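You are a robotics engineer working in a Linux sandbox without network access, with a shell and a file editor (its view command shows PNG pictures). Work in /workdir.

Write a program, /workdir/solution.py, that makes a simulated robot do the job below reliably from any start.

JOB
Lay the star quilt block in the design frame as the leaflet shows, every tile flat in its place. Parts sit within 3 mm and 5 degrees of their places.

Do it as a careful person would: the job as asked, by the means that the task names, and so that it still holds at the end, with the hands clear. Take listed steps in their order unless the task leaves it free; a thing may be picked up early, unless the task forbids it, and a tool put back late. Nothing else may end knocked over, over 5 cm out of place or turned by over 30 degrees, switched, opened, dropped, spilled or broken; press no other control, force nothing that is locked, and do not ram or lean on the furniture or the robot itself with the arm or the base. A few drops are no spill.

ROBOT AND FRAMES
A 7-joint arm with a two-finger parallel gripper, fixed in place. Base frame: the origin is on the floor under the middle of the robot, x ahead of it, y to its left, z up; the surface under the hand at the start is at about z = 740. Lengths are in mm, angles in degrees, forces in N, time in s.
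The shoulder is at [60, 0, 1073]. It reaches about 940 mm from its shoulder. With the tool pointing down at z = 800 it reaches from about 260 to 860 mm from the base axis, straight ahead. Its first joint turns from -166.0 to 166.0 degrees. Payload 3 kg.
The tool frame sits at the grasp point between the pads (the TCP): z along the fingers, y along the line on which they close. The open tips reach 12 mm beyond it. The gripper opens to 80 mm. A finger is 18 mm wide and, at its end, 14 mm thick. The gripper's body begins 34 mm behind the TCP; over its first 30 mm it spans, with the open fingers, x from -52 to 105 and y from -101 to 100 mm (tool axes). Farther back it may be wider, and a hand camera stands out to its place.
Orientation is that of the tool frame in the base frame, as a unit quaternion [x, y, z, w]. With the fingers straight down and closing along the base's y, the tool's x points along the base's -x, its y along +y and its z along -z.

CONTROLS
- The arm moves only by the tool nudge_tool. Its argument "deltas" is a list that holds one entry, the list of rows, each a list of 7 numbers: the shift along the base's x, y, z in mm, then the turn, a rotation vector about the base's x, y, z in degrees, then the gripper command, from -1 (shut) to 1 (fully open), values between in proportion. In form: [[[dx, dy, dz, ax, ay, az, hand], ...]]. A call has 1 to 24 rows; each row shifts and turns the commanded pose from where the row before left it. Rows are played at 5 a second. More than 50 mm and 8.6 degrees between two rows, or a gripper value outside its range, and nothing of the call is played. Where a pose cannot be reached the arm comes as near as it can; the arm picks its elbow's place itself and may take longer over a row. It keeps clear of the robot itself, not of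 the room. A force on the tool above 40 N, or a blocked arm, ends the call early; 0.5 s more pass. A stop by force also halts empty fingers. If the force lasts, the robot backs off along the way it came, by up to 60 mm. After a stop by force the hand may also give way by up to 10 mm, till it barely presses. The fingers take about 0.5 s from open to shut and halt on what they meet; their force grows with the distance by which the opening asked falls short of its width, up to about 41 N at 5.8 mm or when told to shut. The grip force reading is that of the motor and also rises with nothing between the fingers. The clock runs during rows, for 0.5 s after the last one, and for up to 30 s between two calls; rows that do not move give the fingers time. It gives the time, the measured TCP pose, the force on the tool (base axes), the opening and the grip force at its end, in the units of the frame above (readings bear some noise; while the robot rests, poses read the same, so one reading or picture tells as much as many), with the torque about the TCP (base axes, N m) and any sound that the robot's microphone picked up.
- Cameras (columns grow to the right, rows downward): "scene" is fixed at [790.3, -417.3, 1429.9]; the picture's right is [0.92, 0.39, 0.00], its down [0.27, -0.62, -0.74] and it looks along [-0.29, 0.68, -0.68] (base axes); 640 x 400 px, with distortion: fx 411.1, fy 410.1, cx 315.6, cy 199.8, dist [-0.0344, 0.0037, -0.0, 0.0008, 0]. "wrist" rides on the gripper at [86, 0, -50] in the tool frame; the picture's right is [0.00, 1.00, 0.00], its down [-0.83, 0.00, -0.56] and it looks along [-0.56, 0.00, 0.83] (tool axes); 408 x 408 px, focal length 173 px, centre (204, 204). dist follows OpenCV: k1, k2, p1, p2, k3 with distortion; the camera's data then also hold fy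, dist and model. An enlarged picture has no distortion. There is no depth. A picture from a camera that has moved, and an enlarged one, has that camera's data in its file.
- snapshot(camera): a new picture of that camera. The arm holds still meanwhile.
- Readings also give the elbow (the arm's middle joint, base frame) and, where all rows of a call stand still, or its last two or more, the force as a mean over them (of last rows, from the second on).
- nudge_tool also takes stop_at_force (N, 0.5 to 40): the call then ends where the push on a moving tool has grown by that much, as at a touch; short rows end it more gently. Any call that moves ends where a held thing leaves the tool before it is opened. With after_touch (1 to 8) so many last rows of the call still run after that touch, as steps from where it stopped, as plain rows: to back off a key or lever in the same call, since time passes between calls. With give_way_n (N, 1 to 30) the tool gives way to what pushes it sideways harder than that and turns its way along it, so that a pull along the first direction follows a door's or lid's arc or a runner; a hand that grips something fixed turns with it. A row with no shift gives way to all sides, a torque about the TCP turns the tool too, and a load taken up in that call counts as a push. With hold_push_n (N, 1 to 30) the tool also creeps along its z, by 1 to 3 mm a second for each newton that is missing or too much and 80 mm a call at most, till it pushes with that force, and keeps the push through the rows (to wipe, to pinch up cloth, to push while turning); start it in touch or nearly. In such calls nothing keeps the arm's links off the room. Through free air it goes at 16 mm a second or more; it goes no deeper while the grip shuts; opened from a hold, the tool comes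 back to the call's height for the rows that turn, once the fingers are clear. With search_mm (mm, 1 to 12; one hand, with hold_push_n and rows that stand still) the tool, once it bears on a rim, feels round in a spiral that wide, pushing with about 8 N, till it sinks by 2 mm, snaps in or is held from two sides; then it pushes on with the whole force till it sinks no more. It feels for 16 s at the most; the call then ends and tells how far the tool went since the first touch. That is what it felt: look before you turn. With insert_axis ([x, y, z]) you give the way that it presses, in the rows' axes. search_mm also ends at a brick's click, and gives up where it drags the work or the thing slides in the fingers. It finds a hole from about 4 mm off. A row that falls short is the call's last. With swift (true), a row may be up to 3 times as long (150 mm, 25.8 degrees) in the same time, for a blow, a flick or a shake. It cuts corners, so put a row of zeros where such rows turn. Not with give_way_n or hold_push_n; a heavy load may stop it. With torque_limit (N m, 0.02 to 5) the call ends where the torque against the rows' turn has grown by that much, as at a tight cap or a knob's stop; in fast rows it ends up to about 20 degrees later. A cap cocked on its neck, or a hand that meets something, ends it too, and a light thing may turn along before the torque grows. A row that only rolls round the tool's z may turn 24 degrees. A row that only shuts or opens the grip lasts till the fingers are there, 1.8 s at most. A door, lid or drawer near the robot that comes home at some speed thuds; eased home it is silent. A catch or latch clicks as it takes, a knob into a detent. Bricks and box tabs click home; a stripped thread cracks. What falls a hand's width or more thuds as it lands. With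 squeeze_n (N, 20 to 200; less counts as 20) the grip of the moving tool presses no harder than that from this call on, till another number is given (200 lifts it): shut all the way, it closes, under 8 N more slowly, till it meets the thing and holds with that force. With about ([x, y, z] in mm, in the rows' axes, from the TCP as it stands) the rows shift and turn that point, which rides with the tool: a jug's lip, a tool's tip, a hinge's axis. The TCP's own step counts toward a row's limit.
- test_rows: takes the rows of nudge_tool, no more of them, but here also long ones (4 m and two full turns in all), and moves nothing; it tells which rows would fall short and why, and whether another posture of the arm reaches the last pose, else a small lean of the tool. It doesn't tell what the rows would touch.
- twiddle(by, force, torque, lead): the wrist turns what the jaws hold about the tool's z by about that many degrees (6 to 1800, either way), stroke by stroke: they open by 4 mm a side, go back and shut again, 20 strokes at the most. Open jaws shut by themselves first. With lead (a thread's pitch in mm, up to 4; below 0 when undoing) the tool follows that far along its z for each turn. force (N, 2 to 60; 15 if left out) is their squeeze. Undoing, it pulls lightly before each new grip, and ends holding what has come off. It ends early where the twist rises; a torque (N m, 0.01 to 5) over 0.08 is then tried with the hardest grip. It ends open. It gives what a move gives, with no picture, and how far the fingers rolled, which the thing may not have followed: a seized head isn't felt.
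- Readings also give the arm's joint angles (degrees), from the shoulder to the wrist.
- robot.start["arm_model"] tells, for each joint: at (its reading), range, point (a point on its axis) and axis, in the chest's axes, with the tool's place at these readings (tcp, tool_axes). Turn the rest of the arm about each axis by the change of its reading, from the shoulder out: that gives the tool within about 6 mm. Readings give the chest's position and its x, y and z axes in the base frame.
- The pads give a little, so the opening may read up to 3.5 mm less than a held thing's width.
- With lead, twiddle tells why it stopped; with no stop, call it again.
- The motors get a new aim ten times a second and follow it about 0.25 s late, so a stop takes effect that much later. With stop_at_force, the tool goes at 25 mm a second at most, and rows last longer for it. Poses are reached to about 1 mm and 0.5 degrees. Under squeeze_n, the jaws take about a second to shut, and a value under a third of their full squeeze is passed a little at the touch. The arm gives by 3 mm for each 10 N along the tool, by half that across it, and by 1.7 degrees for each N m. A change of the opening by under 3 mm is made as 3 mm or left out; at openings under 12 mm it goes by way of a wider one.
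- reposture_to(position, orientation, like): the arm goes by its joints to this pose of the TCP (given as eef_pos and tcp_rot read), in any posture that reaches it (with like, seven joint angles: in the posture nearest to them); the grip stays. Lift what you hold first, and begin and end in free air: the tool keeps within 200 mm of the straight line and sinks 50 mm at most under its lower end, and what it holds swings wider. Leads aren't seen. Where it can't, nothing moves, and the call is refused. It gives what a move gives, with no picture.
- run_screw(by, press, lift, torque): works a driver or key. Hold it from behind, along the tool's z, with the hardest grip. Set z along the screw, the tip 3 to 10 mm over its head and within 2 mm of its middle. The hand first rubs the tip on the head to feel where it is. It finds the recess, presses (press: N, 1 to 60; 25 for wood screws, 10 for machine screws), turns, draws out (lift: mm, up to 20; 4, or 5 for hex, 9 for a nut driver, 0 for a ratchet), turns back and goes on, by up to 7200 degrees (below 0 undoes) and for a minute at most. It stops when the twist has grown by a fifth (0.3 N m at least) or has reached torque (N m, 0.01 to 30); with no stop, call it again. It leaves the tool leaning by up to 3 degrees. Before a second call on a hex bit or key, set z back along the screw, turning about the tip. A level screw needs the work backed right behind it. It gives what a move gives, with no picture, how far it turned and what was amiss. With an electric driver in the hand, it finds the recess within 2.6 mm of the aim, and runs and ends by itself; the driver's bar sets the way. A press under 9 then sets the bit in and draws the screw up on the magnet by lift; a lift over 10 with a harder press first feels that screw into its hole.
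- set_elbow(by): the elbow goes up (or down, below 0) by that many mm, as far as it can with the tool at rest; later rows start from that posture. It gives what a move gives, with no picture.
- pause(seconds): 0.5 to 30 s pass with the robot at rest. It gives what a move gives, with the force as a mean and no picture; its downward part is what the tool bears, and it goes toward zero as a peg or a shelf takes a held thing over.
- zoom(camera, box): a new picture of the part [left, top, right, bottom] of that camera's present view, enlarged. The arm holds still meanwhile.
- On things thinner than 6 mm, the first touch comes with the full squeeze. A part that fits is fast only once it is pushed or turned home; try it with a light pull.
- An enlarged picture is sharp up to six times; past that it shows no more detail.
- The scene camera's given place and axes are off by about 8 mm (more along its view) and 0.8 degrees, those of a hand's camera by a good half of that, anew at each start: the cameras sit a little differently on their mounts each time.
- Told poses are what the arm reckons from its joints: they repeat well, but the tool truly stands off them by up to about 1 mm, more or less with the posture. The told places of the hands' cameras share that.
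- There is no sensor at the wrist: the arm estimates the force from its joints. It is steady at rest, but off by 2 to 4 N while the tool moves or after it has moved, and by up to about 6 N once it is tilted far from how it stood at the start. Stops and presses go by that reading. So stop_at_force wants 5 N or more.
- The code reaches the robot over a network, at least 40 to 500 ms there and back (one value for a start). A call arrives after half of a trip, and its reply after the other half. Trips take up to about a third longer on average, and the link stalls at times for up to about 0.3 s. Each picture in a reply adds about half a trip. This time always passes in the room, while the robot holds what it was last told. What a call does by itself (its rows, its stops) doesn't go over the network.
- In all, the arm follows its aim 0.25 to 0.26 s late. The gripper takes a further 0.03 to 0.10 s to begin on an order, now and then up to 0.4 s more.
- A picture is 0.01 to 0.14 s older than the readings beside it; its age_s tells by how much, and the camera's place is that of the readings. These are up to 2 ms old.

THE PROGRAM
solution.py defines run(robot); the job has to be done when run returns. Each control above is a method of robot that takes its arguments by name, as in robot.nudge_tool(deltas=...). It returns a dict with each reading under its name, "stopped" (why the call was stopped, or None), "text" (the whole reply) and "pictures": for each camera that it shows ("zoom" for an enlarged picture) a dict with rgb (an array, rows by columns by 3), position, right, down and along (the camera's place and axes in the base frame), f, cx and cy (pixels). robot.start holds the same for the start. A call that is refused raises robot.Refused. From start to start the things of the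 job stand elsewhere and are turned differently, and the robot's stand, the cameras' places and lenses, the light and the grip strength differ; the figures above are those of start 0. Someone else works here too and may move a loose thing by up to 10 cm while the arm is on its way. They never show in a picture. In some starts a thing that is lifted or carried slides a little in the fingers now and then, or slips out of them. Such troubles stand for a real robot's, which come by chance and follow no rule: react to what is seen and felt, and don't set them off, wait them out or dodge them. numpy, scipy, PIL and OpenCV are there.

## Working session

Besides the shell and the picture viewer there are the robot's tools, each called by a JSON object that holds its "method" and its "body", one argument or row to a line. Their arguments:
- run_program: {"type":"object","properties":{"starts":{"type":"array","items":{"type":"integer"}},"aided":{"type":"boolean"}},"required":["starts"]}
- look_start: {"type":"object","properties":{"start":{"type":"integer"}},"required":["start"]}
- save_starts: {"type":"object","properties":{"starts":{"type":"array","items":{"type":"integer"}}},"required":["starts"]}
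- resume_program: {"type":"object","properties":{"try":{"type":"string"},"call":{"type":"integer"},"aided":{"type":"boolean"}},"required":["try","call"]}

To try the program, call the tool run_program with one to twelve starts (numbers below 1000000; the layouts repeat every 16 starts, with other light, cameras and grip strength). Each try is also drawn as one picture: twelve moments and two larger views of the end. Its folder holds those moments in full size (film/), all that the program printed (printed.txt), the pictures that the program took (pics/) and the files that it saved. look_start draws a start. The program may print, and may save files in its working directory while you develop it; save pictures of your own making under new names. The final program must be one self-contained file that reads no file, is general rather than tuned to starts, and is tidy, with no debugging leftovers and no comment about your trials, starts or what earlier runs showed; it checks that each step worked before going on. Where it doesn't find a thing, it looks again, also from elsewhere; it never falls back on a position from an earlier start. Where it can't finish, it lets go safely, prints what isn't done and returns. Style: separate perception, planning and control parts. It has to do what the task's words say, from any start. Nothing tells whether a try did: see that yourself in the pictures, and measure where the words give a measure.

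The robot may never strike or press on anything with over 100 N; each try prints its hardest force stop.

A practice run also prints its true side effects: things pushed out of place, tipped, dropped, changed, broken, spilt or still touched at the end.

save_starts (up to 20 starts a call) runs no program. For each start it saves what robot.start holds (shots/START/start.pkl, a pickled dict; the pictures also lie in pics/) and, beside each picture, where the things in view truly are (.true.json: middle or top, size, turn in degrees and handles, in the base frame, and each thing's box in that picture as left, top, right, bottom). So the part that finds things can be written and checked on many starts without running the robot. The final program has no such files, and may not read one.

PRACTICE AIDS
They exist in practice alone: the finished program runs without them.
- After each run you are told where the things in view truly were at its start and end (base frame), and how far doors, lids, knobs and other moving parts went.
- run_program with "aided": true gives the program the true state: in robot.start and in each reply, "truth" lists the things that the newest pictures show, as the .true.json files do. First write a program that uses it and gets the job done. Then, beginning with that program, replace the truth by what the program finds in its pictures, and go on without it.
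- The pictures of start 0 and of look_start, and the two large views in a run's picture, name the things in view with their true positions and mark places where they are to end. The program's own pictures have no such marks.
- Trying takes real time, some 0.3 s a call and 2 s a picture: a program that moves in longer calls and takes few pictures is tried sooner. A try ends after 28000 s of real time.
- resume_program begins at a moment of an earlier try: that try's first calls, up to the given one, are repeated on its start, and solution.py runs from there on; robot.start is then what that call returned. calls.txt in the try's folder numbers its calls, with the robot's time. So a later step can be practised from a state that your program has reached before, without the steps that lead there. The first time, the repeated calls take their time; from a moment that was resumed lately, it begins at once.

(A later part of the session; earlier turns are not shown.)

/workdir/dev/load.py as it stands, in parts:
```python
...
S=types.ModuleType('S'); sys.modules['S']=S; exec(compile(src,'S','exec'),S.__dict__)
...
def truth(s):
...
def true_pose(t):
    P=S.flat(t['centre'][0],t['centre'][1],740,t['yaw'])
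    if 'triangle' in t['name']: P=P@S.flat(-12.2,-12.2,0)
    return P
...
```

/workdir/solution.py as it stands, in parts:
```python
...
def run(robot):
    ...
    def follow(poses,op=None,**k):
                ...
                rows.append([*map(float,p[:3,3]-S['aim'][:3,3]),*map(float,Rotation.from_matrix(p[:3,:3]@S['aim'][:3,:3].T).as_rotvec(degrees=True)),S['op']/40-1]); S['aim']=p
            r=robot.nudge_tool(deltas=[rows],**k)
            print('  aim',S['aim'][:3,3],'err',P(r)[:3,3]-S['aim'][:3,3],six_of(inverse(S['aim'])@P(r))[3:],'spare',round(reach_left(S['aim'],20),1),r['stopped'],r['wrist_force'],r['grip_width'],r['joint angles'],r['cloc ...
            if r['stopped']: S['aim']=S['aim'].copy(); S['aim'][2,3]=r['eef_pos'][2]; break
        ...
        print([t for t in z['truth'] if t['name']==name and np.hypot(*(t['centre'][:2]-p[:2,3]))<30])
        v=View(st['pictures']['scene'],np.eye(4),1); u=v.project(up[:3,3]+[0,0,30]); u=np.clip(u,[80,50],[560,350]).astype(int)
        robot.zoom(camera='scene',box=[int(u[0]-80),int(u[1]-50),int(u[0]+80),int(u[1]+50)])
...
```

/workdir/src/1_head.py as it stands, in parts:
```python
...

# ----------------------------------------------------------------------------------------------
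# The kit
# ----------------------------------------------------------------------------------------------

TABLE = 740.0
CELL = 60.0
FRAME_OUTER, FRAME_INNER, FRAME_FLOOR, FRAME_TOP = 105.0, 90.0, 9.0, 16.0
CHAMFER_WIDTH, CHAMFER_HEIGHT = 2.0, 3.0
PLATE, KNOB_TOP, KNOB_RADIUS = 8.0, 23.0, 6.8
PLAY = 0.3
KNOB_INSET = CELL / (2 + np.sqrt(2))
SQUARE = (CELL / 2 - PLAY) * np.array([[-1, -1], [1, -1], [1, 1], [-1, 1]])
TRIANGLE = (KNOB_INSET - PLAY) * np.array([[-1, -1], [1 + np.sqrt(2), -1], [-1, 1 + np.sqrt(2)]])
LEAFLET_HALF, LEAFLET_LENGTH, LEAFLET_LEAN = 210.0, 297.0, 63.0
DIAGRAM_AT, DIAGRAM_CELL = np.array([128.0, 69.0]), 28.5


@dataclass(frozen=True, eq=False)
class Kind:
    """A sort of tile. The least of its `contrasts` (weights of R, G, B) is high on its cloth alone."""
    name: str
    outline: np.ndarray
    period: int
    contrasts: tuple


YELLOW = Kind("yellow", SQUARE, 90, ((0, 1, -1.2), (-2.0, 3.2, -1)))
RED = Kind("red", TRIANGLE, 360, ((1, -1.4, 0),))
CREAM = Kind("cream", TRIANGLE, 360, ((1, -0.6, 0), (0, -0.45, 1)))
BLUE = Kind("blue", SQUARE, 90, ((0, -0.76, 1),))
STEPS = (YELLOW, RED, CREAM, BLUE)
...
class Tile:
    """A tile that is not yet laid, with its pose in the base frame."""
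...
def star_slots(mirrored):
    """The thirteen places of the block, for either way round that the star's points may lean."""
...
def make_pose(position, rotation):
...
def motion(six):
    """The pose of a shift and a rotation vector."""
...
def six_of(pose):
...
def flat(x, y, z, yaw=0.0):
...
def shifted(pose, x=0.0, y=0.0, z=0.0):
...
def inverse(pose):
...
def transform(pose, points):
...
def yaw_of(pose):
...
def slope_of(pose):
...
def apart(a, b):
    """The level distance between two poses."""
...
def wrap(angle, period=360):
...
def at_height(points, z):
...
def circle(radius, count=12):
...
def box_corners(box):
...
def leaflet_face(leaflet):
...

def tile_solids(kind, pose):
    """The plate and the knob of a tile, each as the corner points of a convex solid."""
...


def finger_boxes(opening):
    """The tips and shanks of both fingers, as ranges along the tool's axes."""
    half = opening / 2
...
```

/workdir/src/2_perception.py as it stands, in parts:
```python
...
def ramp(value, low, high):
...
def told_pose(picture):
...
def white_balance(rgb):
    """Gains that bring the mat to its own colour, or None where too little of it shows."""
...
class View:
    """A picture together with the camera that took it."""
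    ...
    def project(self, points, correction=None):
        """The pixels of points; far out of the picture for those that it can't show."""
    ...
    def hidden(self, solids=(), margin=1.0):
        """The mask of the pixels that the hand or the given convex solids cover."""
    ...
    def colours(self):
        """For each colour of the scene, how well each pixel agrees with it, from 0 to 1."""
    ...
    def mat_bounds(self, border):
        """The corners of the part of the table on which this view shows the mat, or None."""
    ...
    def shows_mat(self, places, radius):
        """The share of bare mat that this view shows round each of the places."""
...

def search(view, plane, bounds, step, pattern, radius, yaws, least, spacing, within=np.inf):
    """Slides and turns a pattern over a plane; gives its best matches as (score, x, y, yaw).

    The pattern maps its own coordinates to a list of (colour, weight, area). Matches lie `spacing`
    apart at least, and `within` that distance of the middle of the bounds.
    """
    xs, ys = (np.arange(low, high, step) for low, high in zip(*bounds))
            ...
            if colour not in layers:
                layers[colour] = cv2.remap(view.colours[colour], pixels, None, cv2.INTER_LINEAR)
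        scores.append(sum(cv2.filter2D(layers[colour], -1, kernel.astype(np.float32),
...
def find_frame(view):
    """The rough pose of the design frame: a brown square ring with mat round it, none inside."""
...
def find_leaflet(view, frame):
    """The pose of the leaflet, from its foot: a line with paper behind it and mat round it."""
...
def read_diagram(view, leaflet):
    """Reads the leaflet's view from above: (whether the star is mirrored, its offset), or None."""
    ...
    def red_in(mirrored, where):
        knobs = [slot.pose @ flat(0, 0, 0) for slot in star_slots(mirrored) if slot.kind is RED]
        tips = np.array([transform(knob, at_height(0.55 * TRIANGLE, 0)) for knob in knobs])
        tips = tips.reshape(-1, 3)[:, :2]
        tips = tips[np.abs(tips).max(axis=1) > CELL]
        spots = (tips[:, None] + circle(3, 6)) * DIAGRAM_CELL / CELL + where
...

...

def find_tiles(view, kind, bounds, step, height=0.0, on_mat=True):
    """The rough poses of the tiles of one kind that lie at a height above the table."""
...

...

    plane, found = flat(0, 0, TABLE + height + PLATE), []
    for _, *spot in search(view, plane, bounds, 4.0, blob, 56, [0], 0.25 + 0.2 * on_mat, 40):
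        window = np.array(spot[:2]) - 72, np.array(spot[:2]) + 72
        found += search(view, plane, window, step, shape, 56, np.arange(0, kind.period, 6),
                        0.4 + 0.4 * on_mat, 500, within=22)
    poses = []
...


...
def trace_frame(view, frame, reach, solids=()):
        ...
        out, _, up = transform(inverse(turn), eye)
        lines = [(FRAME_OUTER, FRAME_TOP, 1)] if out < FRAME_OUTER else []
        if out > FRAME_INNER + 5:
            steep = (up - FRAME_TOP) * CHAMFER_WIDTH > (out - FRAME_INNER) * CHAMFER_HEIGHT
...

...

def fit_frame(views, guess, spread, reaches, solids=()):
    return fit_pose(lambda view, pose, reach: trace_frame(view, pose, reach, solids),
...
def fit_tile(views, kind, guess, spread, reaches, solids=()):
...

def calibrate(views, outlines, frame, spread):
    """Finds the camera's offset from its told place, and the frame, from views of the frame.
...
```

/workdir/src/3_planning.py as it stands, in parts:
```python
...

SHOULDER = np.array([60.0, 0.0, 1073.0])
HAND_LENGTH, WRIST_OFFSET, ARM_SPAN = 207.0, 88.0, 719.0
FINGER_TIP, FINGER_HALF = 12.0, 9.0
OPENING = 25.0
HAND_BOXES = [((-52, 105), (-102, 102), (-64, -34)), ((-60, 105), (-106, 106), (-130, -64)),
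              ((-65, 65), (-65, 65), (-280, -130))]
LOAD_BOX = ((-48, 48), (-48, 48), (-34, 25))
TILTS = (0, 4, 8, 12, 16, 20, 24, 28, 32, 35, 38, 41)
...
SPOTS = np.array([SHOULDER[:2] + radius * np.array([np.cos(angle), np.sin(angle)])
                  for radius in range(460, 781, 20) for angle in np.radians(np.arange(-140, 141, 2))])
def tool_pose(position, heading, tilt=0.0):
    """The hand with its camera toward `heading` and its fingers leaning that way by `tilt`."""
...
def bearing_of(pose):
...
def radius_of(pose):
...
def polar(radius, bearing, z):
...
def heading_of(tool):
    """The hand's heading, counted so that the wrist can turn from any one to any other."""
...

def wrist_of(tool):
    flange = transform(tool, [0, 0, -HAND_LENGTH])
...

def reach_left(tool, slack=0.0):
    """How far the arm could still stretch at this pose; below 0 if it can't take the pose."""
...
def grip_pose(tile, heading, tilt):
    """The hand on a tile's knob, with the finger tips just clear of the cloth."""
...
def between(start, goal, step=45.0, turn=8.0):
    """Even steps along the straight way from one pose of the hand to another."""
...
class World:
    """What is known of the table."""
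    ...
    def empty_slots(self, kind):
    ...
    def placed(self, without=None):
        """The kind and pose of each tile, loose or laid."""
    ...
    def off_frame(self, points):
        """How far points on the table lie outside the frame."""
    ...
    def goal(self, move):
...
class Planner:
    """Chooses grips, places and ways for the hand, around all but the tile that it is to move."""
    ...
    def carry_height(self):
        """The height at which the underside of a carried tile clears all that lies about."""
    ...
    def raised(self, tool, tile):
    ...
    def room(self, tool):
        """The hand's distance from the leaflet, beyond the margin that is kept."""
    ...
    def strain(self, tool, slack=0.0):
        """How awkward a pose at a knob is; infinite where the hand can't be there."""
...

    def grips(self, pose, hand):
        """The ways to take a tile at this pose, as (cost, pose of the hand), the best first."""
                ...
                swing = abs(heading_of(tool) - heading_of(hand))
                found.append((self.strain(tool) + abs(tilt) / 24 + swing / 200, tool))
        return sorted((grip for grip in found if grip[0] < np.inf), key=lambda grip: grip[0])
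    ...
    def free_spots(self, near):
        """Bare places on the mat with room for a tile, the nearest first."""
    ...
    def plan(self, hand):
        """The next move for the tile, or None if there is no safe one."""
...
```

View /tmp/a.png

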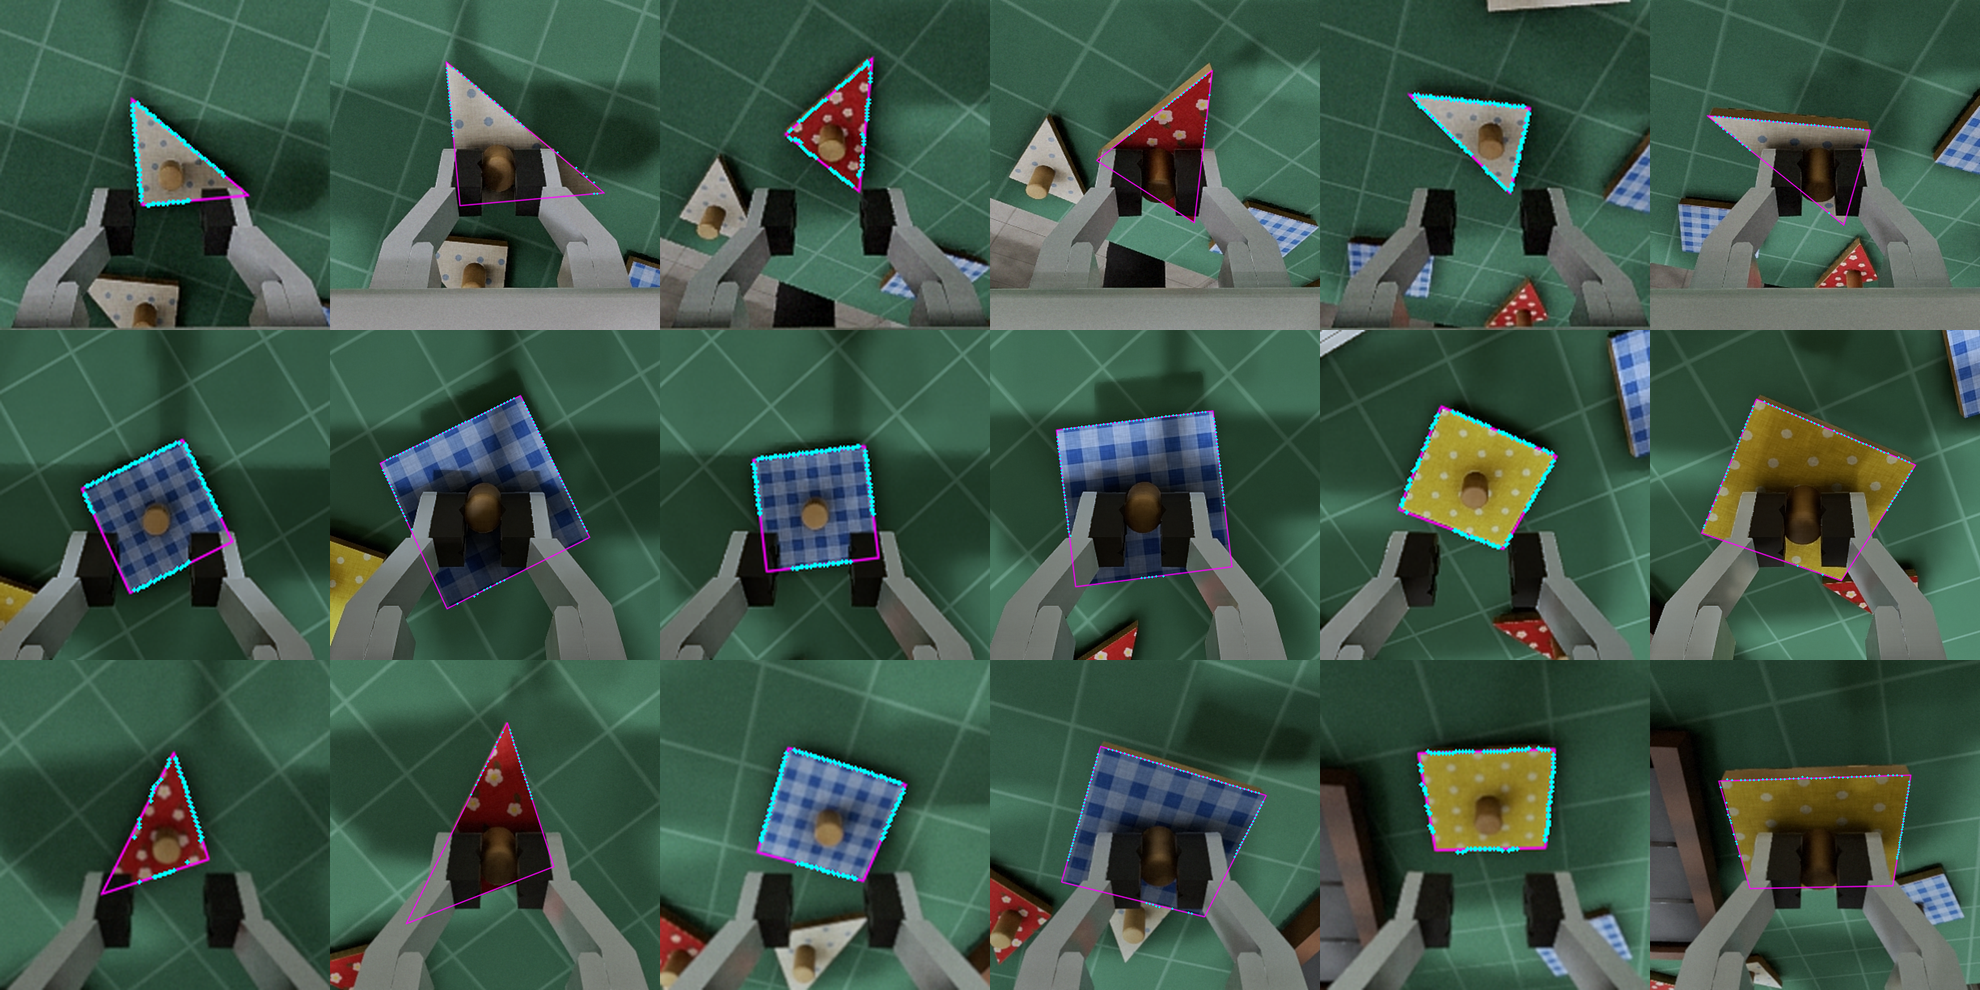

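```bash
cd /workdir; cat >> src/2_perception.py <<'E'

LYING, TUMBLED = (4, 4, 0.3, 0.3, 0.3, 6), (5, 5, 6, 10, 10, 10)
GRIPPED, FIXED = (1.5, 1.5, 0.2, 0.2, 0.2, 3), (0.25, 0.25, 0.25, 0.3, 0.3, 0.5)


def convincing(fit):
    return fit is not None and fit.count >= 22 and fit.share >= 0.5


def refit_tile(views, kind, guess, spread, solids=(), reaches=(5, 2, 1)):
    """Fits a tile near its expected pose, or freely where that explains its edges clearly better."""
    expected = fit_tile(views, kind, guess, spread, reaches, solids)
    free = max((fit_tile(views, kind, start, TUMBLED, wide, solids)
                for start, wide in ((expected.pose, (3, 1.5, 1)), (guess, (10, 5, 2, 1)))),
               key=lambda fit: fit.count)
    return free if free.count > 1.12 * expected.count + 4 else expected


def locate_tile(view, kind, near, others, solids):
    """Fits the tile that lies nearest to a pose, on the mat or on other things, or gives None."""
    bounds = near[:2, 3] - 190, near[:2, 3] + 190
    for heights, on_mat in (((0,), True), ((2, 10, 18, 27), False)):
        poses = [pose for height in heights
                 for pose in find_tiles(view, kind, bounds, 2.0, height, on_mat, solids)
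                 if all(apart(pose, other) > 25 for other in others)]
        if not poses:
            continue
        nearest = min(poses, key=lambda pose: apart(pose, near))
        fits = [refit_tile([view], kind, pose, LYING, solids)
                for pose in poses if apart(pose, nearest) < 45]
        best = max(fits, key=lambda fit: fit.count)
        if convincing(best) and best.pose[2, 3] > TABLE - 4:
            return best
    return None


class Eyes:
    """Takes pictures and keeps what is known of the two cameras."""

    def __init__(self, robot, arm):
        self.robot, self.arm = robot, arm
        self.mount = inverse(arm.pose) @ told_pose(robot.start["pictures"]["wrist"])
        self.corrections = {"scene": np.eye(4), "wrist": np.eye(4)}
        self.gains = {"scene": None, "wrist": None}

    def view(self, camera, picture):
        if self.gains[camera] is None:
            self.gains[camera] = white_balance(np.asarray(picture["rgb"]))
        gains = self.gains[camera] if self.gains[camera] is not None else np.float32(0.01)
        if camera == "wrist":
            tool = told_pose(picture) @ inverse(self.mount)
            boxes = [*finger_boxes(self.arm.reading["grip_width"]), PALM]
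            covers = [transform(tool, box_corners(box)) for box in boxes]
        else:
            tool = self.arm.pose
            covers = arm_solids(tool, self.arm.reading["elbow"])
        return View(picture, self.corrections[camera], gains, tool, covers)

    def look(self, camera="wrist"):
        return self.view(camera, self.robot.snapshot(camera=camera)["pictures"][camera])

    def close_up(self, view, kind, pose):
        """An enlarged picture of a tile that a view of the wrist camera shows."""
        pixels = view.project(transform(pose, at_height(1.25 * kind.outline, PLATE)))
        side = len(view.rgb)
        size = int(np.clip(np.ptp(pixels, axis=0).max(), side / 6 + 1, side))
        left, top = np.clip((pixels.min(axis=0) + pixels.max(axis=0) - size) / 2, 0, side - size)
        box = [int(left), int(top), int(left) + size, int(top) + size]
        return self.view("wrist", self.robot.zoom(camera="wrist", box=box)["pictures"]["zoom"])

E
python3 - <<'E'
p='/workdir/src/2_perception.py'; s=open(p).read()
s=s.replace('''def search(view, plane, bounds, step, pattern, radius, yaws, least, spacing, within=np.inf):''','''def search(view, plane, bounds, step, pattern, radius, yaws, least, spacing, within=np.inf,
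           shown=1):''')
s=s.replace('''    apart at least, and `within` that distance of the middle of the bounds.
''','''    apart at least, and `within` that distance of the middle of the bounds. Only the pixels in the
    mask `shown` count.
''')
s=s.replace("cv2.remap(view.colours[colour], pixels, None, cv2.INTER_LINEAR)","cv2.remap(view.colours[colour] * shown, pixels, None,\n                                           cv2.INTER_LINEAR)")
s=s.replace("def find_tiles(view, kind, bounds, step, height=0.0, on_mat=True):","def find_tiles(view, kind, bounds, step, height=0.0, on_mat=True, solids=()):")
s=s.replace('''    plane, found = flat(0, 0, TABLE + height + PLATE), []
    for _, *spot in search(view, plane, bounds, 4.0, blob, 56, [0], 0.25 + 0.2 * on_mat, 40):''','''    plane, found = flat(0, 0, TABLE + height + PLATE), []
    shown = 1 - view.hidden(solids, 0.0)
    for _, *spot in search(view, plane, bounds, 4.0, blob, 56, [0], 0.25 + 0.2 * on_mat, 40,
                           shown=shown):''').replace("0.4 + 0.4 * on_mat, 500, within=22)","0.35 + 0.45 * on_mat, 500, within=22, shown=shown)")
s=s.replace('''        knobs = [slot.pose @ flat(0, 0, 0) for slot in star_slots(mirrored) if slot.kind is RED]
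        tips = np.array([transform(knob, at_height(0.55 * TRIANGLE, 0)) for knob in knobs])
        tips = tips.reshape(-1, 3)[:, :2]
''','''        tips = np.vstack([transform(slot.pose, at_height(0.55 * TRIANGLE, 0))[:, :2]
                          for slot in star_slots(mirrored) if slot.kind is RED])
''')
s=s.replace('''        lines = [(FRAME_OUTER, FRAME_TOP, 1)] if out < FRAME_OUTER else []
''','''        lines = [(FRAME_OUTER, FRAME_TOP, 1)] if out < FRAME_OUTER else []
''')
open(p,'w').write(s)

p='/workdir/src/1_head.py'; s=open(p).read()
s=s.replace('''@dataclass(frozen=True, eq=False)
class Kind:''','''@dataclass(frozen=True, eq=False)
class Kind:''')
s=s.replace('''def finger_boxes(opening):''','''# ----------------------------------------------------------------------------------------------
# The robot's shape; boxes are ranges along the tool's axes
# ----------------------------------------------------------------------------------------------

SHOULDER = np.array([60.0, 0.0, 1073.0])
HAND_LENGTH, WRIST_OFFSET, ARM_SPAN = 207.0, 88.0, 719.0
FINGER_TIP, FINGER_HALF = 12.0, 9.0
PALM = ((-30, 24), (-105, 105), (-60, -34))
HAND_BOXES = [((-52, 105), (-102, 102), (-64, -34)), ((-60, 105), (-106, 106), (-130, -64)),
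              ((-65, 65), (-65, 65), (-280, -130))]


def wrist_of(tool):
    flange = transform(tool, [0, 0, -HAND_LENGTH])
    inward = np.cross(tool[:3, 2], np.cross(SHOULDER - flange, tool[:3, 2]))
    return flange + WRIST_OFFSET * inward / np.linalg.norm(inward)


def arm_solids(tool, elbow):
    """The hand and the links of the arm, each as the corner points of a convex solid."""
    ball = 70 * np.vstack([at_height(circle(1), 0), at_height(circle(0.7), 0.75),
                           at_height(circle(0.7), -0.75)])
    joints = [SHOULDER, np.array(elbow), wrist_of(tool), transform(tool, [0, 0, -HAND_LENGTH])]
    boxes = [((-12, 12), (-60, 60), (-36, 12)), ((-35, 35), (-106, 106), (-130, -32)), HAND_BOXES[2]]
    return ([np.vstack([a + ball, b + ball]) for a, b in zip(joints, joints[1:])]
            + [transform(tool, box_corners(box)) for box in boxes])


def finger_boxes(opening):''').replace('"""The tips and shanks of both fingers, as ranges along the tool\'s axes."""','"""The tips and shanks of both fingers."""')
s=s.replace('''def tile_solids(kind, pose):''','''def leaflet_solid(leaflet):
    face = transform(leaflet_face(leaflet), box_corners(
        ((-LEAFLET_HALF, LEAFLET_HALF), (0, LEAFLET_LENGTH), (0,))))
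    return np.vstack([face, at_height(face[:, :2], TABLE)])


def tile_solids(kind, pose):''')
s=s.rstrip()+"\n\n\n"
open(p,'w').write(s)

p='/workdir/src/3_planning.py'; s=open(p).read()
a=s.index("SHOULDER = "); b=s.index("LOAD_BOX")
s=s[:a]+"OPENING = 25.0\n"+s[b:]
a=s.index("def wrist_of"); b=s.index("def reach_left")
s=s[:a]+s[b:]
s=s.replace('''    def grips(self, pose, hand):''','''    def blindness(self, pose, tool):
        """What it costs that the fingers hide one edge of a triangle from the camera."""
        facing = wrap(heading_of(tool) - yaw_of(pose) - 45, 180)
        return (self.tile.kind.period == 360) * 1.2 * ramp(abs(facing), 10, 40)

    def grips(self, pose, hand):''')
s=s.replace('''                found.append((self.strain(tool) + abs(tilt) / 24 + swing / 200, tool))''','''                cost = self.strain(tool) + self.blindness(pose, tool) + abs(tilt) / 24 + swing / 200
                found.append((cost, tool))''')
s=s.rstrip()+"\n\n\n"
open(p,'w').write(s)
p='/workdir/src/2_perception.py'; s=open(p).read()
s=s.replace("\n\nLYING, TUMBLED","\n\n\nLYING, TUMBLED").replace("\n\n\n\nLYING","\n\n\nLYING").replace("\n\n\n\nLYING","\n\n\nLYING")
open(p,'w').write(s.rstrip()+"\n\n\n")
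E
cat > src/4_control.py <<'E'
# ----------------------------------------------------------------------------------------------
# Control
# ----------------------------------------------------------------------------------------------

TOUCH = 8.0
KNOB_WIDTHS = (8.5, 15.5)
LOW_HOVER = PLATE + 3.5


class Trouble(Exception):
    """A step that did not work."""


class Arm:
    """Plays paths of poses, and keeps track of the commanded pose, from which the rows count."""

    def __init__(self, robot):
        self.robot, self.reading = robot, robot.start
        self.aim = self.pose
        self.opening, self.holding = OPENING, False

    @property
    def pose(self):
        return make_pose(self.reading["eef_pos"],
                         Rotation.from_quat(self.reading["tcp_rot"]).as_matrix())

    def has_knob(self):
        return KNOB_WIDTHS[0] < self.reading["grip_width"] < KNOB_WIDTHS[1]

    def follow(self, poses, **options):
        """Whether the hand got to the end of the path."""
        for first in range(0, len(poses), 24):
            path = [self.aim, *poses[first:first + 24]]
            rows = [[*(b[:3, 3] - a[:3, 3]).tolist(), *six_of(b @ inverse(a))[3:].tolist(),
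                     self.opening / 40 - 1] for a, b in zip(path, path[1:])]
            self.reading = self.robot.nudge_tool(deltas=[rows], **options)
            arrived = self.track(path)
            if self.holding and not self.has_knob():
                self.holding = False
                raise Trouble("the tile slipped out of the fingers")
            if not arrived:
                return False
        return True

    def track(self, path):
        pose, stopped = self.pose, bool(self.reading["stopped"])
        aim = path[-1]
        if stopped:
            aim = min(path, key=lambda step: np.linalg.norm(step[:3, 3] - pose[:3, 3]))
            aim = shifted(aim, z=pose[2, 3] - aim[2, 3])
        offset = six_of(inverse(aim) @ pose)
        close = np.linalg.norm(offset[:3]) < 4 and np.linalg.norm(offset[3:]) < 2
        self.aim = aim @ motion(0.2 * offset) if close else pose
        return close and not stopped

    def move(self, poses):
        if not self.follow(poses):
            raise Trouble("the hand did not get where it was sent")

    def rise_to(self, z):
        if z > self.aim[2, 3] + 3:
            self.move(between(self.aim, shifted(self.aim, z=z - self.aim[2, 3]), 25))

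    def lower(self, goal, step):
        """Feels its way down to a pose; gives the height above it at which the hand ends."""
        for _ in range(2):
            arrived = self.follow(between(self.aim, goal, step), stop_at_force=TOUCH)
            if arrived or self.pose[2, 3] - goal[2, 3] < 1.5:
                break
        return self.pose[2, 3] - goal[2, 3]

    def shut(self):
        self.opening = 0.0
        self.follow([self.aim])
        self.holding = self.has_knob()
        if not self.holding:
            raise Trouble("the fingers did not shut on a knob")

    def open(self):
        self.opening, self.holding = OPENING, False
        for _ in range(3):
            if self.reading["grip_width"] > OPENING - 4:
                return
            self.follow([self.aim])


class Job:
    """Surveys the table, lays the tiles step by step and checks the block."""

    def __init__(self, robot):
        self.arm, self.world = Arm(robot), World()
        self.eyes = Eyes(robot, self.arm)
        self.hold = None

    def run(self):
        self.survey()
        for _ in range(3):
            for kind in STEPS:
                self.lay_all(kind)
            if self.inspect():
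                return
        raise Trouble("the block does not pass its check")

    # Getting about

    def go(self, goal, tile=None):
        planner = Planner(self.world, tile)
        self.arm.move(planner.route(self.arm.aim, goal, upright=not self.arm.holding))

    def clear(self):
        """Lifts the hand to where it, and what it may hold, passes over the tiles."""
        self.arm.rise_to(Planner(self.world).carry_height() + KNOB_TOP)

    def views_from_afar(self):
        """Pictures of both cameras, with the hand at one high viewpoint after another."""
        yield self.eyes.look("scene")
        middle = bearing_of(self.arm.aim if self.world.frame is None else self.world.frame)
        for bearing in middle + np.array([0, -30, -55, 30, 55]):
            self.go(tool_pose(polar(560, bearing, TABLE + 295), bearing + 180))
            yield self.eyes.look("wrist")
            yield self.eyes.look("scene")

    # Surveying

    def survey(self):
        for camera, picture in self.eyes.robot.start["pictures"].items():
            self.eyes.view(camera, picture)
        self.seek_frame()
        self.calibrate_cameras()
        for view in self.views_from_afar():
            mirrored = self.note_leaflet(view)
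            if mirrored is not None:
                self.world.slots = star_slots(mirrored)
                self.note_tiles(view)
                return
        raise Trouble("the leaflet can't be read")

    def seek_frame(self):
        for view in self.views_from_afar():
            if self.note_frame(view):
                if self.world.leaflet is None:
                    self.note_leaflet(view)
                return
        raise Trouble("the design frame is not to be seen")

    def note_frame(self, view):
        """Takes the frame's rough pose from a view, keeping the way round that it is counted."""
        found, known = find_frame(view), self.world.frame
        if found is not None:
            quarters = 0 if known is None else round((yaw_of(known) - yaw_of(found)) / 90)
            self.world.frame = found @ flat(0, 0, 0, 90 * quarters)
        return found is not None

    def note_leaflet(self, view):
        """Takes the leaflet's pose from a view; gives whether its star is mirrored, or None."""
        for leaflet in find_leaflet(view, self.world.frame):
            read = read_diagram(view, leaflet)
            if read is not None:
                self.world.leaflet = leaflet @ flat(read[1][0], 0, 0)
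                return read[0]
        return None

    def calibrate_cameras(self):
        """Finds how the cameras truly sit, from views of the empty frame."""
        world, eyes = self.world, self.eyes
        for _ in range(3):
            views, outlines = [], []
            for inward, aside, height, turn in ((20, 0, 175, 180), (0, 25, 130, 110),
                                                (15, 0, 85, 180), (10, -25, 140, 250)):
                bearing = bearing_of(world.frame)
                position = transform(flat(*world.frame[:3, 3], bearing), [-inward, aside, height])
                self.go(tool_pose(position, bearing + turn))
                view = eyes.look()
                if self.note_frame(view) or views:
                    views.append(view)
                    outlines.append(world.frame)
            if len(views) >= 3:
                correction, fit = calibrate(views, outlines, world.frame, WRIST_DOUBT)
                if fit.share > 0.75:
                    eyes.corrections["wrist"], world.frame = correction, fit.pose
                    break
            self.seek_frame()
        else:
            raise Trouble("the hand's camera can't be calibrated on the frame")
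        bearing = bearing_of(world.frame)
        self.go(tool_pose(polar(400, bearing, TABLE + 260), bearing + 200))
        for view in self.views_from_afar():
            outline = find_frame(view) if view.distortion is not None else None
            if outline is not None:
                correction, fit = calibrate([view], [outline], world.frame, SCENE_DOUBT)
                if fit.share > 0.6:
                    eyes.corrections["scene"] = correction
                    return

    def note_tiles(self, view):
        """Brings the list of loose tiles and the map of bare mat up to date with a view."""
        world = self.world
        world.bare |= view.shows_mat(SPOTS, 50) > 0.95
        world.tiles = [tile for tile in world.tiles if view.shows_mat(tile.pose[:2, 3], 12) < 0.8]
        bounds = view.mat_bounds(40)
        for kind in STEPS if bounds else ():
            for pose in find_tiles(view, kind, bounds, 3.0, solids=[leaflet_solid(world.leaflet)]):
                known = any(tile.kind is kind and apart(tile.pose, pose) < 35 for tile in world.tiles)
                if not known and world.off_frame(pose[:3, 3]) > 10 and radius_of(pose) < 1000:
                    world.tiles.append(Tile(kind, pose))

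    def measure_frame(self, view, solids):
        """Refines the frame's pose as seen from here; gives whether it was where it was thought."""
        world = self.world
        fit = fit_frame([view], world.frame, (0.7, 0.7, 0.2, 0.1, 0.1, 0.2), (3, 1.5), solids)
        if fit.share > 0.6 or fit.count + 8 > fit.count / max(fit.share, 0.01):
            world.frame = flat(*fit.pose[:2, 3], TABLE, yaw_of(fit.pose))
            return True
        self.arm.rise_to(TABLE + 150)
        view = self.eyes.look()
        if not self.note_frame(view):
            self.seek_frame()
            return False
        fit = fit_frame([view], world.frame, (6, 6, 0.2, 0.1, 0.1, 3), (9, 4, 1.5), world.solids())
        world.frame = flat(*fit.pose[:2, 3], TABLE, yaw_of(fit.pose))
        return False

    # Laying

    def lay_all(self, kind):
        """One step of the leaflet."""
        for _ in range(6 + 4 * len(self.world.empty_slots(kind))):
            if not self.world.empty_slots(kind):
                return
            tile = self.choose(kind)
            try:
                while tile in self.world.tiles:
                    self.shift(tile)
            except Trouble as trouble:
                print(f"A {kind.name} tile needs another go: {trouble}.")
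                tile.failures += 1
                self.recover(tile)
        if self.world.empty_slots(kind):
            raise Trouble(f"a {kind.name} tile can't be laid")

    def choose(self, kind):
        """The loose tile to lay next; looks round until one shows that has not yet given trouble."""
        tiles = []
        for view in self.views_from_afar():
            self.note_tiles(view)
            tiles = [tile for tile in self.world.tiles if tile.kind is kind]
            if any(tile.failures < 2 for tile in tiles):
                break
        if not tiles:
            raise Trouble(f"no {kind.name} tile is to be seen")
        return min(tiles, key=lambda tile: (self.world.off_frame(tile.pose[:3, 3]) > 30,
                                            tile.failures, -radius_of(tile.pose)))

    def shift(self, tile):
        """Takes a tile and puts it in a slot, or at a spot from which it can get there."""
        move = self.approach(tile)
        self.take(tile, move)
        self.put(tile, move)
        if move.slot is not None:
            self.check(tile, move)

    def approach(self, tile):
        """Goes over a tile until the camera finds it there; gives the move for it."""
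        off = np.inf
        for _ in range(5):
            planner = Planner(self.world, tile)
            move = planner.plan(self.arm.aim)
            if move is None:
                raise Trouble("the hand can't get at it")
            above = planner.raised(move.grip, tile.pose)
            if off < 12 and np.linalg.norm(six_of(inverse(self.arm.aim) @ above)[3:]) < 14:
                return move
            self.go(above, tile)
            before = tile.pose
            self.locate(tile)
            off = apart(before, tile.pose)
        raise Trouble("it does not stay where it was seen")

    def locate(self, tile):
        """Measures a loose tile from where the hand is, or else from higher up."""
        others = [pose for kind, pose in self.world.placed(tile) if kind is tile.kind]
        laid = [solid for solid in self.world.solids(tile)
                if self.world.off_frame(solid.mean(axis=0)) < 0]
        for height in (0, 150):
            self.arm.rise_to(TABLE + height)
            fit = locate_tile(self.eyes.look(), tile.kind, tile.pose, others, laid)
            if fit is not None:
                tile.pose = fit.pose
                return
        self.world.tiles.remove(tile)
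        raise Trouble("it is not where it was seen")

    def take(self, tile, move):
        arm = self.arm
        arm.move(between(arm.aim, move.grip @ flat(0, 0, 0) if False else shifted(move.grip, z=20)))
        if arm.lower(move.grip, 5.0) > 4:
            raise Trouble("the fingers met something on their way down")
        arm.shut()
        view = self.eyes.look()
        centred = tile.pose.copy()
        centred[:3, 3] -= view.tool[:3, 1] * (inverse(view.tool) @ tile.pose)[1, 3]
        view = self.eyes.close_up(view, tile.kind, centred)
        fit = refit_tile([view], tile.kind, centred, GRIPPED)
        self.hold = inverse(view.tool) @ (fit.pose if convincing(fit) else centred)
        arm.move(between(arm.aim, Planner(self.world, tile).raised(arm.aim, tile.pose), 25))

    def measure_hold(self, tile, wide):
        """Notes whether and how the tile has slid in the fingers."""
        view = self.eyes.close_up(wide, tile.kind, wide.tool @ self.hold)
        fit = refit_tile([view], tile.kind, view.tool @ self.hold, FIXED)
        if convincing(fit):
            self.hold = inverse(view.tool) @ fit.pose

    def put(self, tile, move):
        """Carries the held tile over its goal, lines it up, and lowers it until it lies there."""
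        arm, world = self.arm, self.world

        def target():
            tool = world.goal(move) @ inverse(self.hold)
            if Planner(world, tile).strain(tool, slack=4.0) == np.inf:
                self.set_down(tile)
                raise Trouble("the hand can't bring it to its place as it is held")
            return tool

        low, landings = False, 0
        for _ in range(12):
            tool = target()
            if low:
                arm.lower(shifted(tool, z=LOW_HOVER), 5.0)
            else:
                self.clear()
                self.go(Planner(world, tile).raised(tool, world.goal(move)), tile)
            view = self.eyes.look()
            self.measure_hold(tile, view)
            solids = [*world.solids(tile), *tile_solids(tile.kind, view.tool @ self.hold)]
            steady = move.slot is None or self.measure_frame(view, solids)
            change = six_of(inverse(tool) @ target())
            off = max(np.linalg.norm(change[:3]), np.linalg.norm(change[3:]))
            if not steady or off > 4:
                low = False
            elif not low:
                low = True
            elif off < 1.5:
                landings += 1
                if arm.lower(shifted(target(), z=-0.3), 2.5) < 3.0 or landings == 3:
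                    break
                arm.rise_to(tool[2, 3] + LOW_HOVER)
        else:
            raise Trouble("it can't be lined up with its place")
        tile.pose = arm.pose @ self.hold
        self.let_go()

    def let_go(self):
        self.hold = None
        self.arm.open()
        self.clear()

    def set_down(self, tile):
        """Puts the held tile on the nearest bare mat, so that it can be taken afresh."""
        arm, planner = self.arm, Planner(self.world, tile)
        self.clear()
        held = arm.aim @ self.hold
        for spot in planner.free_spots(held):
            level = flat(*spot, yaw_of(held)) @ inverse(self.hold)
            kept = shifted(arm.aim, *(spot - held[:3, 3]))
            tools = [tool for tool in (level, kept) if planner.strain(tool) < np.inf]
            if tools:
                self.go(planner.raised(tools[0], flat(*spot)), tile)
                arm.lower(tools[0], 4.0)
                break
        else:
            arm.lower(shifted(arm.aim, z=TABLE - held[2, 3]), 4.0)
        tile.pose = arm.pose @ self.hold
        self.let_go()

    def recover(self, tile):
        """Leaves the hand empty and clear, and notes where a tile that it had may be."""
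        if self.arm.holding:
            try:
                self.set_down(tile)
            except Trouble:
                self.arm.holding = False
        if self.hold is not None:
            fallen = self.arm.pose @ self.hold
            tile.pose = flat(*fallen[:2, 3], TABLE + FRAME_FLOOR, yaw_of(fallen))
        self.let_go()

    # Checking

    def seat_of(self, slot, expected, wide):
        """Fits the tile in a slot; gives the fit and whether it lies flat in its place."""
        view = self.eyes.close_up(wide, slot.kind, expected)
        knobs = [tile_solids(kind, pose)[1] for kind, pose in self.world.placed()
                 if apart(pose, expected) > 15]
        fit = refit_tile([view], slot.kind, expected, (1.5, 1.5, 0.3, 0.3, 0.3, 2), knobs)
        error = inverse(expected) @ fit.pose
        seated = (np.hypot(*error[:2, 3]) < 1.9 and error[2, 3] < 1.6 and slope_of(error) < 2.2
                  and abs(yaw_of(error)) < 2.8)
        return fit, seated and convincing(fit)

    def check(self, tile, move):
        view = self.eyes.look()
        self.measure_frame(view, self.world.solids())
        fit, seated = self.seat_of(move.slot, self.world.goal(move), view)
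        if not seated:
            tile.pose = fit.pose if convincing(fit) else tile.pose
            raise Trouble("it does not lie flat in its place")
        move.slot.filled = True
        self.world.tiles.remove(tile)

    def inspect(self):
        """Looks over the whole block; tiles that are out of place count as loose again."""
        world, doubtful = self.world, list(self.world.slots)
        for turn in (180, 110, 250):
            bearing = bearing_of(world.frame)
            self.go(tool_pose(world.frame[:3, 3] + [0, 0, 115], bearing + turn))
            view = self.eyes.look()
            if not self.measure_frame(view, world.solids()):
                continue
            doubtful = [slot for slot in doubtful
                        if not self.seat_of(slot, world.frame @ slot.pose, view)[1]]
            if not doubtful:
                return True
        for slot in doubtful:
            slot.filled = False
            world.tiles.append(Tile(slot.kind, world.frame @ slot.pose))
        return False

    def finish(self):
        """Lets go of anything still held, and draws the hand back from the work."""
        arm = self.arm
        if arm.holding:
            arm.lower(shifted(arm.aim, z=TABLE + KNOB_TOP - arm.aim[2, 3]), 4.0)
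        self.let_go()
        arm.rise_to(TABLE + 150)
        bearing = bearing_of(arm.aim)
        self.go(tool_pose(polar(430, bearing, TABLE + 260), heading_of(arm.aim)))


def run(robot):
    job = Job(robot)
    for part in (job.run, job.finish):
        try:
            part()
        except (Trouble, robot.Refused) as trouble:
            print(f"Stopped: {trouble}.")
    missing = [slot.kind.name for slot in job.world.slots if not slot.filled]
    if missing or not job.world.slots:
        print("Not done: tiles still to lay:", ", ".join(missing) or "all")
    else:
        print("The star quilt block is laid.")
E
python3 - <<'E'
p='/workdir/src/4_control.py'; s=open(p).read()
s=s.replace("move.grip @ flat(0, 0, 0) if False else shifted(move.grip, z=20)","shifted(move.grip, z=20)")
open(p,'w').write(s)
p='/workdir/src/2_perception.py'; s=open(p).read()
s=s.replace('''def calibrate(views, outlines, frame, spread):''','''WRIST_DOUBT = np.array([6, 6, 8, 0.6, 0.6, 0.6, 20, 20, 5])
SCENE_DOUBT = np.array([8, 8, 12, 0.8, 0.8, 0.8, 0.3, 0.3, 0.3])


def calibrate(views, outlines, frame, spread):''')
open(p,'w').write(s)
E
cat > dev/devtail.py <<'E'


# ---- dev logging ----
import pickle as _pk, time as _tm, traceback as _tb
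np.set_printoptions(precision=2, suppress=True, linewidth=200)
_D = dict(n=0, truth=None, fits=[], pic=None)
def _tp(t):
    P = flat(t['centre'][0], t['centre'][1], t['foot_top_z'][0], t['yaw'])
    return P @ flat(-12.2, -12.2, 0) if 'triangle' in t['name'] else P
class _R:
    def __init__(s, r): s.r = r; s.start = r.start; s.Refused = r.Refused
    def __getattr__(s, k):
        def f(**a):
            _D['n'] += 1
            o = getattr(s.r, k)(**a)
            if o.get('truth'): _D['truth'] = o['truth']
            if k == 'nudge_tool':
                d = np.sum(a['deltas'][0], axis=0)
                print(f"  #{_D['n']} {o['clock']} rows {len(a['deltas'][0])} d", d[:3].round(1), 'at', o['eef_pos'], 'F', o['wrist_force'], 'w', o['grip_width'], 'q', np.round(o['joint angles']).astype(int), o['stopped'] or '', *[l for l in o['text'].split('\n') if 'sound' in l or 'short' in l])
            else: _D['pic'] = _D['n']
            return o
        return f
_view0 = Eyes.view
def _view(s, c, p):
    v = _view0(s, c, p); v.n = _D['n']; v.cam = c; v.gains = s.gains[c]; return v
Eyes.view = _view
def _vd(v): return dict(n=v.n, cam=v.cam, corr=v.correction, gains=v.gains, tool=v.tool, covers=v.covers)
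def _wrap(name, show):
    f0 = globals()[name]
    def f(*a, **k):
        t = _tm.process_time(); o = f0(*a, **k)
        try: show(o, _tm.process_time() - t, *a, **k)
        except Exception: _tb.print_exc()
        return o
    globals()[name] = f
def _truth_err(kind, pose):
    c = [t for t in _D['truth'] or [] if t['name'].startswith(kind.name)]
    if not c: return ''
    t = min(c, key=lambda t: apart(_tp(t), pose)); P = _tp(t)
    return f"| truth off {(pose[:3, 3] - P[:3, 3]).round(1)} {wrap(yaw_of(pose) - yaw_of(P), kind.period):.1f} tilt {t['tilt']}"
def _s_refit(o, t, views, kind, guess, spread, solids=(), **k):
    print(f"    refit@{views[0].n} {kind.name} sp{spread[0]} d", six_of(inverse(guess) @ o.pose), o.count, f"{o.share:.2f} z {o.pose[2, 3]:.1f} sl {slope_of(o.pose):.1f} {t:.1f}s", _truth_err(kind, o.pose))
    _D['fits'].append(dict(what='tile', view=_vd(views[0]), kind=kind.name, guess=guess, spread=spread, solids=list(solids), pose=o.pose, count=o.count, share=o.share, truth=_D['truth']))
_wrap('refit_tile', _s_refit)
def _s_frame(o, t, views, guess, spread, reaches, solids=()):
    if spread[0] == 20: return
    print(f"    frame@{views[0].n} d", six_of(inverse(guess) @ o.pose), o.count, f"{o.share:.2f}", 'at', six_of(o.pose)[[0, 1, 5]])
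    _D['fits'].append(dict(what='frame', view=_vd(views[0]), guess=guess, spread=spread, solids=list(solids), pose=o.pose, count=o.count, share=o.share, truth=_D['truth']))
_wrap('fit_frame', _s_frame)
_wrap('calibrate', lambda o, t, *a: print('    calib', six_of(o[0]), six_of(o[1].pose)[[0, 1, 5]], o[1].count, round(o[1].share, 2)))
_wrap('locate_tile', lambda o, t, view, *a: print(f'    locate@{view.n}', None if o is None else six_of(o.pose), f'{t:.1f}s'))
_plan0 = Planner.plan
def _plan(s, hand):
    t = _tm.process_time(); m = _plan0(s, hand)
    if m is None: print('   plan none', six_of(s.tile.pose))
    else:
        tool = s.world.goal(m) @ inverse(s.tile.pose) @ m.grip
        print(f"   plan {s.tile.kind.name} at", six_of(s.tile.pose)[[0, 1, 5]], f"r {radius_of(m.grip):.0f} roll {heading_of(m.grip) - bearing_of(m.grip):.0f} tilt {slope_of(m.grip):.0f} strain {s.strain(m.grip):.1f} ->", 'spot' if m.slot is None else f'slot {s.world.slots.index(m.slot)}', tool[:2, 3].round(), f"roll {heading_of(tool) - bearing_of(tool):.0f} strain {s.strain(tool):.1f} {_tm.process_time() - t:.1f}s")
    return m
Planner.plan = _plan
_nt0 = Job.note_tiles
def _nt(s, view):
    t = _tm.process_time(); _nt0(s, view)
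    print(f'   tiles@{view.n}', *[f"{t.kind.name[0]}({t.pose[0, 3]:.0f},{t.pose[1, 3]:.0f})" + '!' * t.failures for t in s.world.tiles], f'{_tm.process_time() - t:.1f}s')
    _D['fits'].append(dict(what='tiles', view=_vd(view), frame=s.world.frame, leaflet=s.world.leaflet, truth=_D['truth']))
Job.note_tiles = _nt
_lg0 = Job.let_go
def _lg(s):
    if s.hold is not None: print('   release; in frame', six_of(inverse(s.world.frame) @ s.arm.pose @ s.hold))
    _lg0(s)
Job.let_go = _lg
_run0 = run
def run(robot):
    t = _tm.time()
    try: _run0(_R(robot))
    finally:
        _pk.dump(_D['fits'], open('fits.pkl', 'wb')); print('real time', round(_tm.time() - t))
E
cat > dev/build.sh <<'E'
cd /workdir; cat src/[0-9]_*.py > solution.py; [ "$1" = dev ] && cat dev/devtail.py >> solution.py; python3 -m py_compile solution.py && wc -l solution.py; rm -rf __pycache__
E
cat > dev/t_plan.py <<'E'
from load import *
for s in range(16):
    d=start(s); T=truth(s); w=S.World(); w.frame=true_pose(T[0]); w.slots=S.star_slots(False)
    tool=S.make_pose(d['eef_pos'],S.Rotation.from_quat(d['tcp_rot']).as_matrix()); pic=d['pictures']['scene']
    v=S.View(pic,np.eye(4),S.white_balance(pic['rgb']),tool,S.arm_solids(tool,d['elbow']))
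    F=S.find_frame(v); v.correction,_=S.calibrate([v],[F],w.frame,S.SCENE_DOUBT)
    L=S.find_leaflet(v,w.frame)[0]; r=S.read_diagram(v,L); w.leaflet=L@S.flat(r[1][0] if r else 0,0,0)
    w.bare|=v.shows_mat(S.SPOTS,50)>.95
    det=[(k,P) for k in S.STEPS for P in S.find_tiles(v,k,v.mat_bounds(40),3.0,solids=[S.leaflet_solid(w.leaflet)])]
    w.tiles=[S.Tile([k for k in S.STEPS if t['name'].startswith(k.name)][0],true_pose(t)) for t in T if 'tile' in t['name']]
    fp=[(k.name,P[:2,3]) for k,P in det if min(S.apart(P,t.pose) for t in w.tiles if t.kind is k)>20]
    out=[]; hand=S.shifted(S.grip_pose(w.frame,S.bearing_of(w.frame)+180,0),z=44); t0=time.time()
    for k in S.STEPS:
        for tile in sorted([t for t in w.tiles if t.kind is k],key=lambda t:-S.radius_of(t.pose)):
            for _ in range(3):
                p=S.Planner(w,tile); m=p.plan(hand)
                if m is None: out.append(k.name[0]+'NONE'); break
                g=w.goal(m); tool=g@S.inverse(tile.pose)@m.grip
                a,b=p.raised(m.grip,tile.pose),p.raised(tool,g)
                R=p.route(hand,a,True)+p.route(a,b); hand=b
                bad=min(min(p.room(q),S.reach_left(q,8)) for q in R)
                out.append(f"{k.name[0]}{S.slope_of(m.grip):.0f}{'>' if m.slot is None else ''}/{p.strain(m.grip)+p.strain(tool):.0f}/{len(R)}"+(f'BAD{bad:.0f}' if bad<0 else ''))
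                if m.slot: m.slot.filled=True; w.tiles.remove(tile); break
                tile.pose=g
    print(s,r and r[0],len(det),fp,w.bare.sum(),*out,f'{time.time()-t0:.0f}s')
E
sh dev/build.sh dev; cd dev; python3 t_plan.py
```

```text
1451 solution.py
0 False 14 [('cream', array([888., 416.]))] 248 y0/0/12 r0/0/21 r0/0/17 r0/0/20 r0/0/21 c0/1/15 c0/0/13 c0/0/15 c0/0/28 b0/1/15 b0/0/21 b0/0/9 b0/0/11 1s
1 False 8 [] 69 y0/0/11 r12/2/35BAD-1 r0/0/20 r0/0/15 r0/0/28 c0/0/13 c0/0/26 c0/0/14 b24/5/26 b4/1/18 b0/0/24 b0/1/15 1s
2 False 12 [] 171 y0/0/10 r0/0/19 r0/0/20 r0/0/18 r0/0/26 c8/1/18 c0/0/23 c0/0/21 c0/0/14 b0/0/12 b0/0/19 b0/0/13 b0/0/9 1s
3 False 12 [] 166 y0/0/8 r0/0/25 r0/0/11 r0/1/25 r0/0/34 c35>/7/23 c0/0/41 c0/0/18 c0/0/20 c0/0/30 b0/0/18 b0/0/18 b0/0/11 b0/0/13 1s
4 False 13 [] 76 y8/1/24 r12/2/24 r0/0/22 r0/1/10 r0/0/17 c0/0/25 c0/0/27 c0/0/18 c12/3/29 b28/6/13 b12/2/17 b0/0/23 b0/0/14 1s
5 False 13 [] 76 y4/1/28 r28/5/27 r0/0/22 r0/0/20 r0/1/35 c0/0/20 c0/0/19 c0/0/24 c24/5/29 b16/3/13 b0/0/16 b0/0/21 b12/3/25 1s
6 False 13 [('cream', array([736., 732.]))] 73 y24/5/31 r0/0/22 r0/1/22 r0/0/15 r0/1/43 c0/0/18 c0/0/16 c0/0/13 c0>/0/18 c0/1/30 b41/8/35 b38/7/23 b0/0/27 b0/1/14 1s
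7 False 13 [('cream', array([ 446., -254.]))] 95 y0/0/10 r4/1/32 r0/0/15 r0/0/24 r0/0/14 c32/8/17 c16/3/10 c0/0/15 c0/0/32 b0/0/15 b0/0/11 b0/0/10 b0/0/14 1s
8 False 13 [] 92 y0/0/10 r0/0/17 r0/0/13 r0/0/23 r0/0/16 c24/4/32 c8/2/12 c0/0/22 c0/0/31 b0/0/22 b0/0/10 b0/0/18 b0/0/17 1s
9 False 11 [] 50 y0/0/10 r0/0/15 r0/0/18 r0/0/19 r0/0/19 c0/0/16 c0/0/23 c0/0/16 c0/0/14 b0/0/16 b0/0/22 b0/0/13 b0/0/15 1s
10 False 13 [] 125 y32/5/31 r0/0/19 r0/0/10 r0/0/12 r0/1/28 c8/2/36 c0/0/22 c0/0/19 c0/0/17 b12/3/39 b0/0/16 b0/0/8 b0/0/16 1s
11 False 13 [] 175 y0/0/12 r0/0/13 r0/0/21 r0/0/25 r0/0/49 c0/0/24 c0/0/28 c0/0/13 c0/1/23 b0/0/17 b0/0/18 b0/0/16 b0/0/9 1s
12 False 15 [('cream', array([ 336., 1068.])), ('cream', array([ 732., -176.]))] 159 y0/0/8 r8/2/27 r0/0/16 r0/0/26 r0/0/21 c0/1/12 c0/0/18 c0/2/21 c0/0/35 b16/3/43 b0/0/15 b0/0/24 b0/0/18 1s
13 False 13 [] 195 y0/0/12 r0/0/15 r0/0/21 r0/0/19 r0/0/31 c0/0/23 c0/0/28 c0/0/17 c0/1/40 b0/0/14 b0/0/25 b0/0/11 b0/0/15 1s
14 False 13 [] 17 y0/0/10 r4/1/35 r0/0/28 r0/0/18 r0/0/12 c32/6/31 c4/1/21 c0/0/25 c12/2/20 b0/0/8 b0/0/9 b8/1/12 b8/1/18 1s
15 False 12 [] 56 y0/0/10 r12/2/47 r0/0/22 r0/0/10 r0/0/24 c8/4/37 c0/0/18 c0/0/15 c0/0/27 b20/4/44 b0/0/13 b0/0/22 b0/0/11 1s
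```

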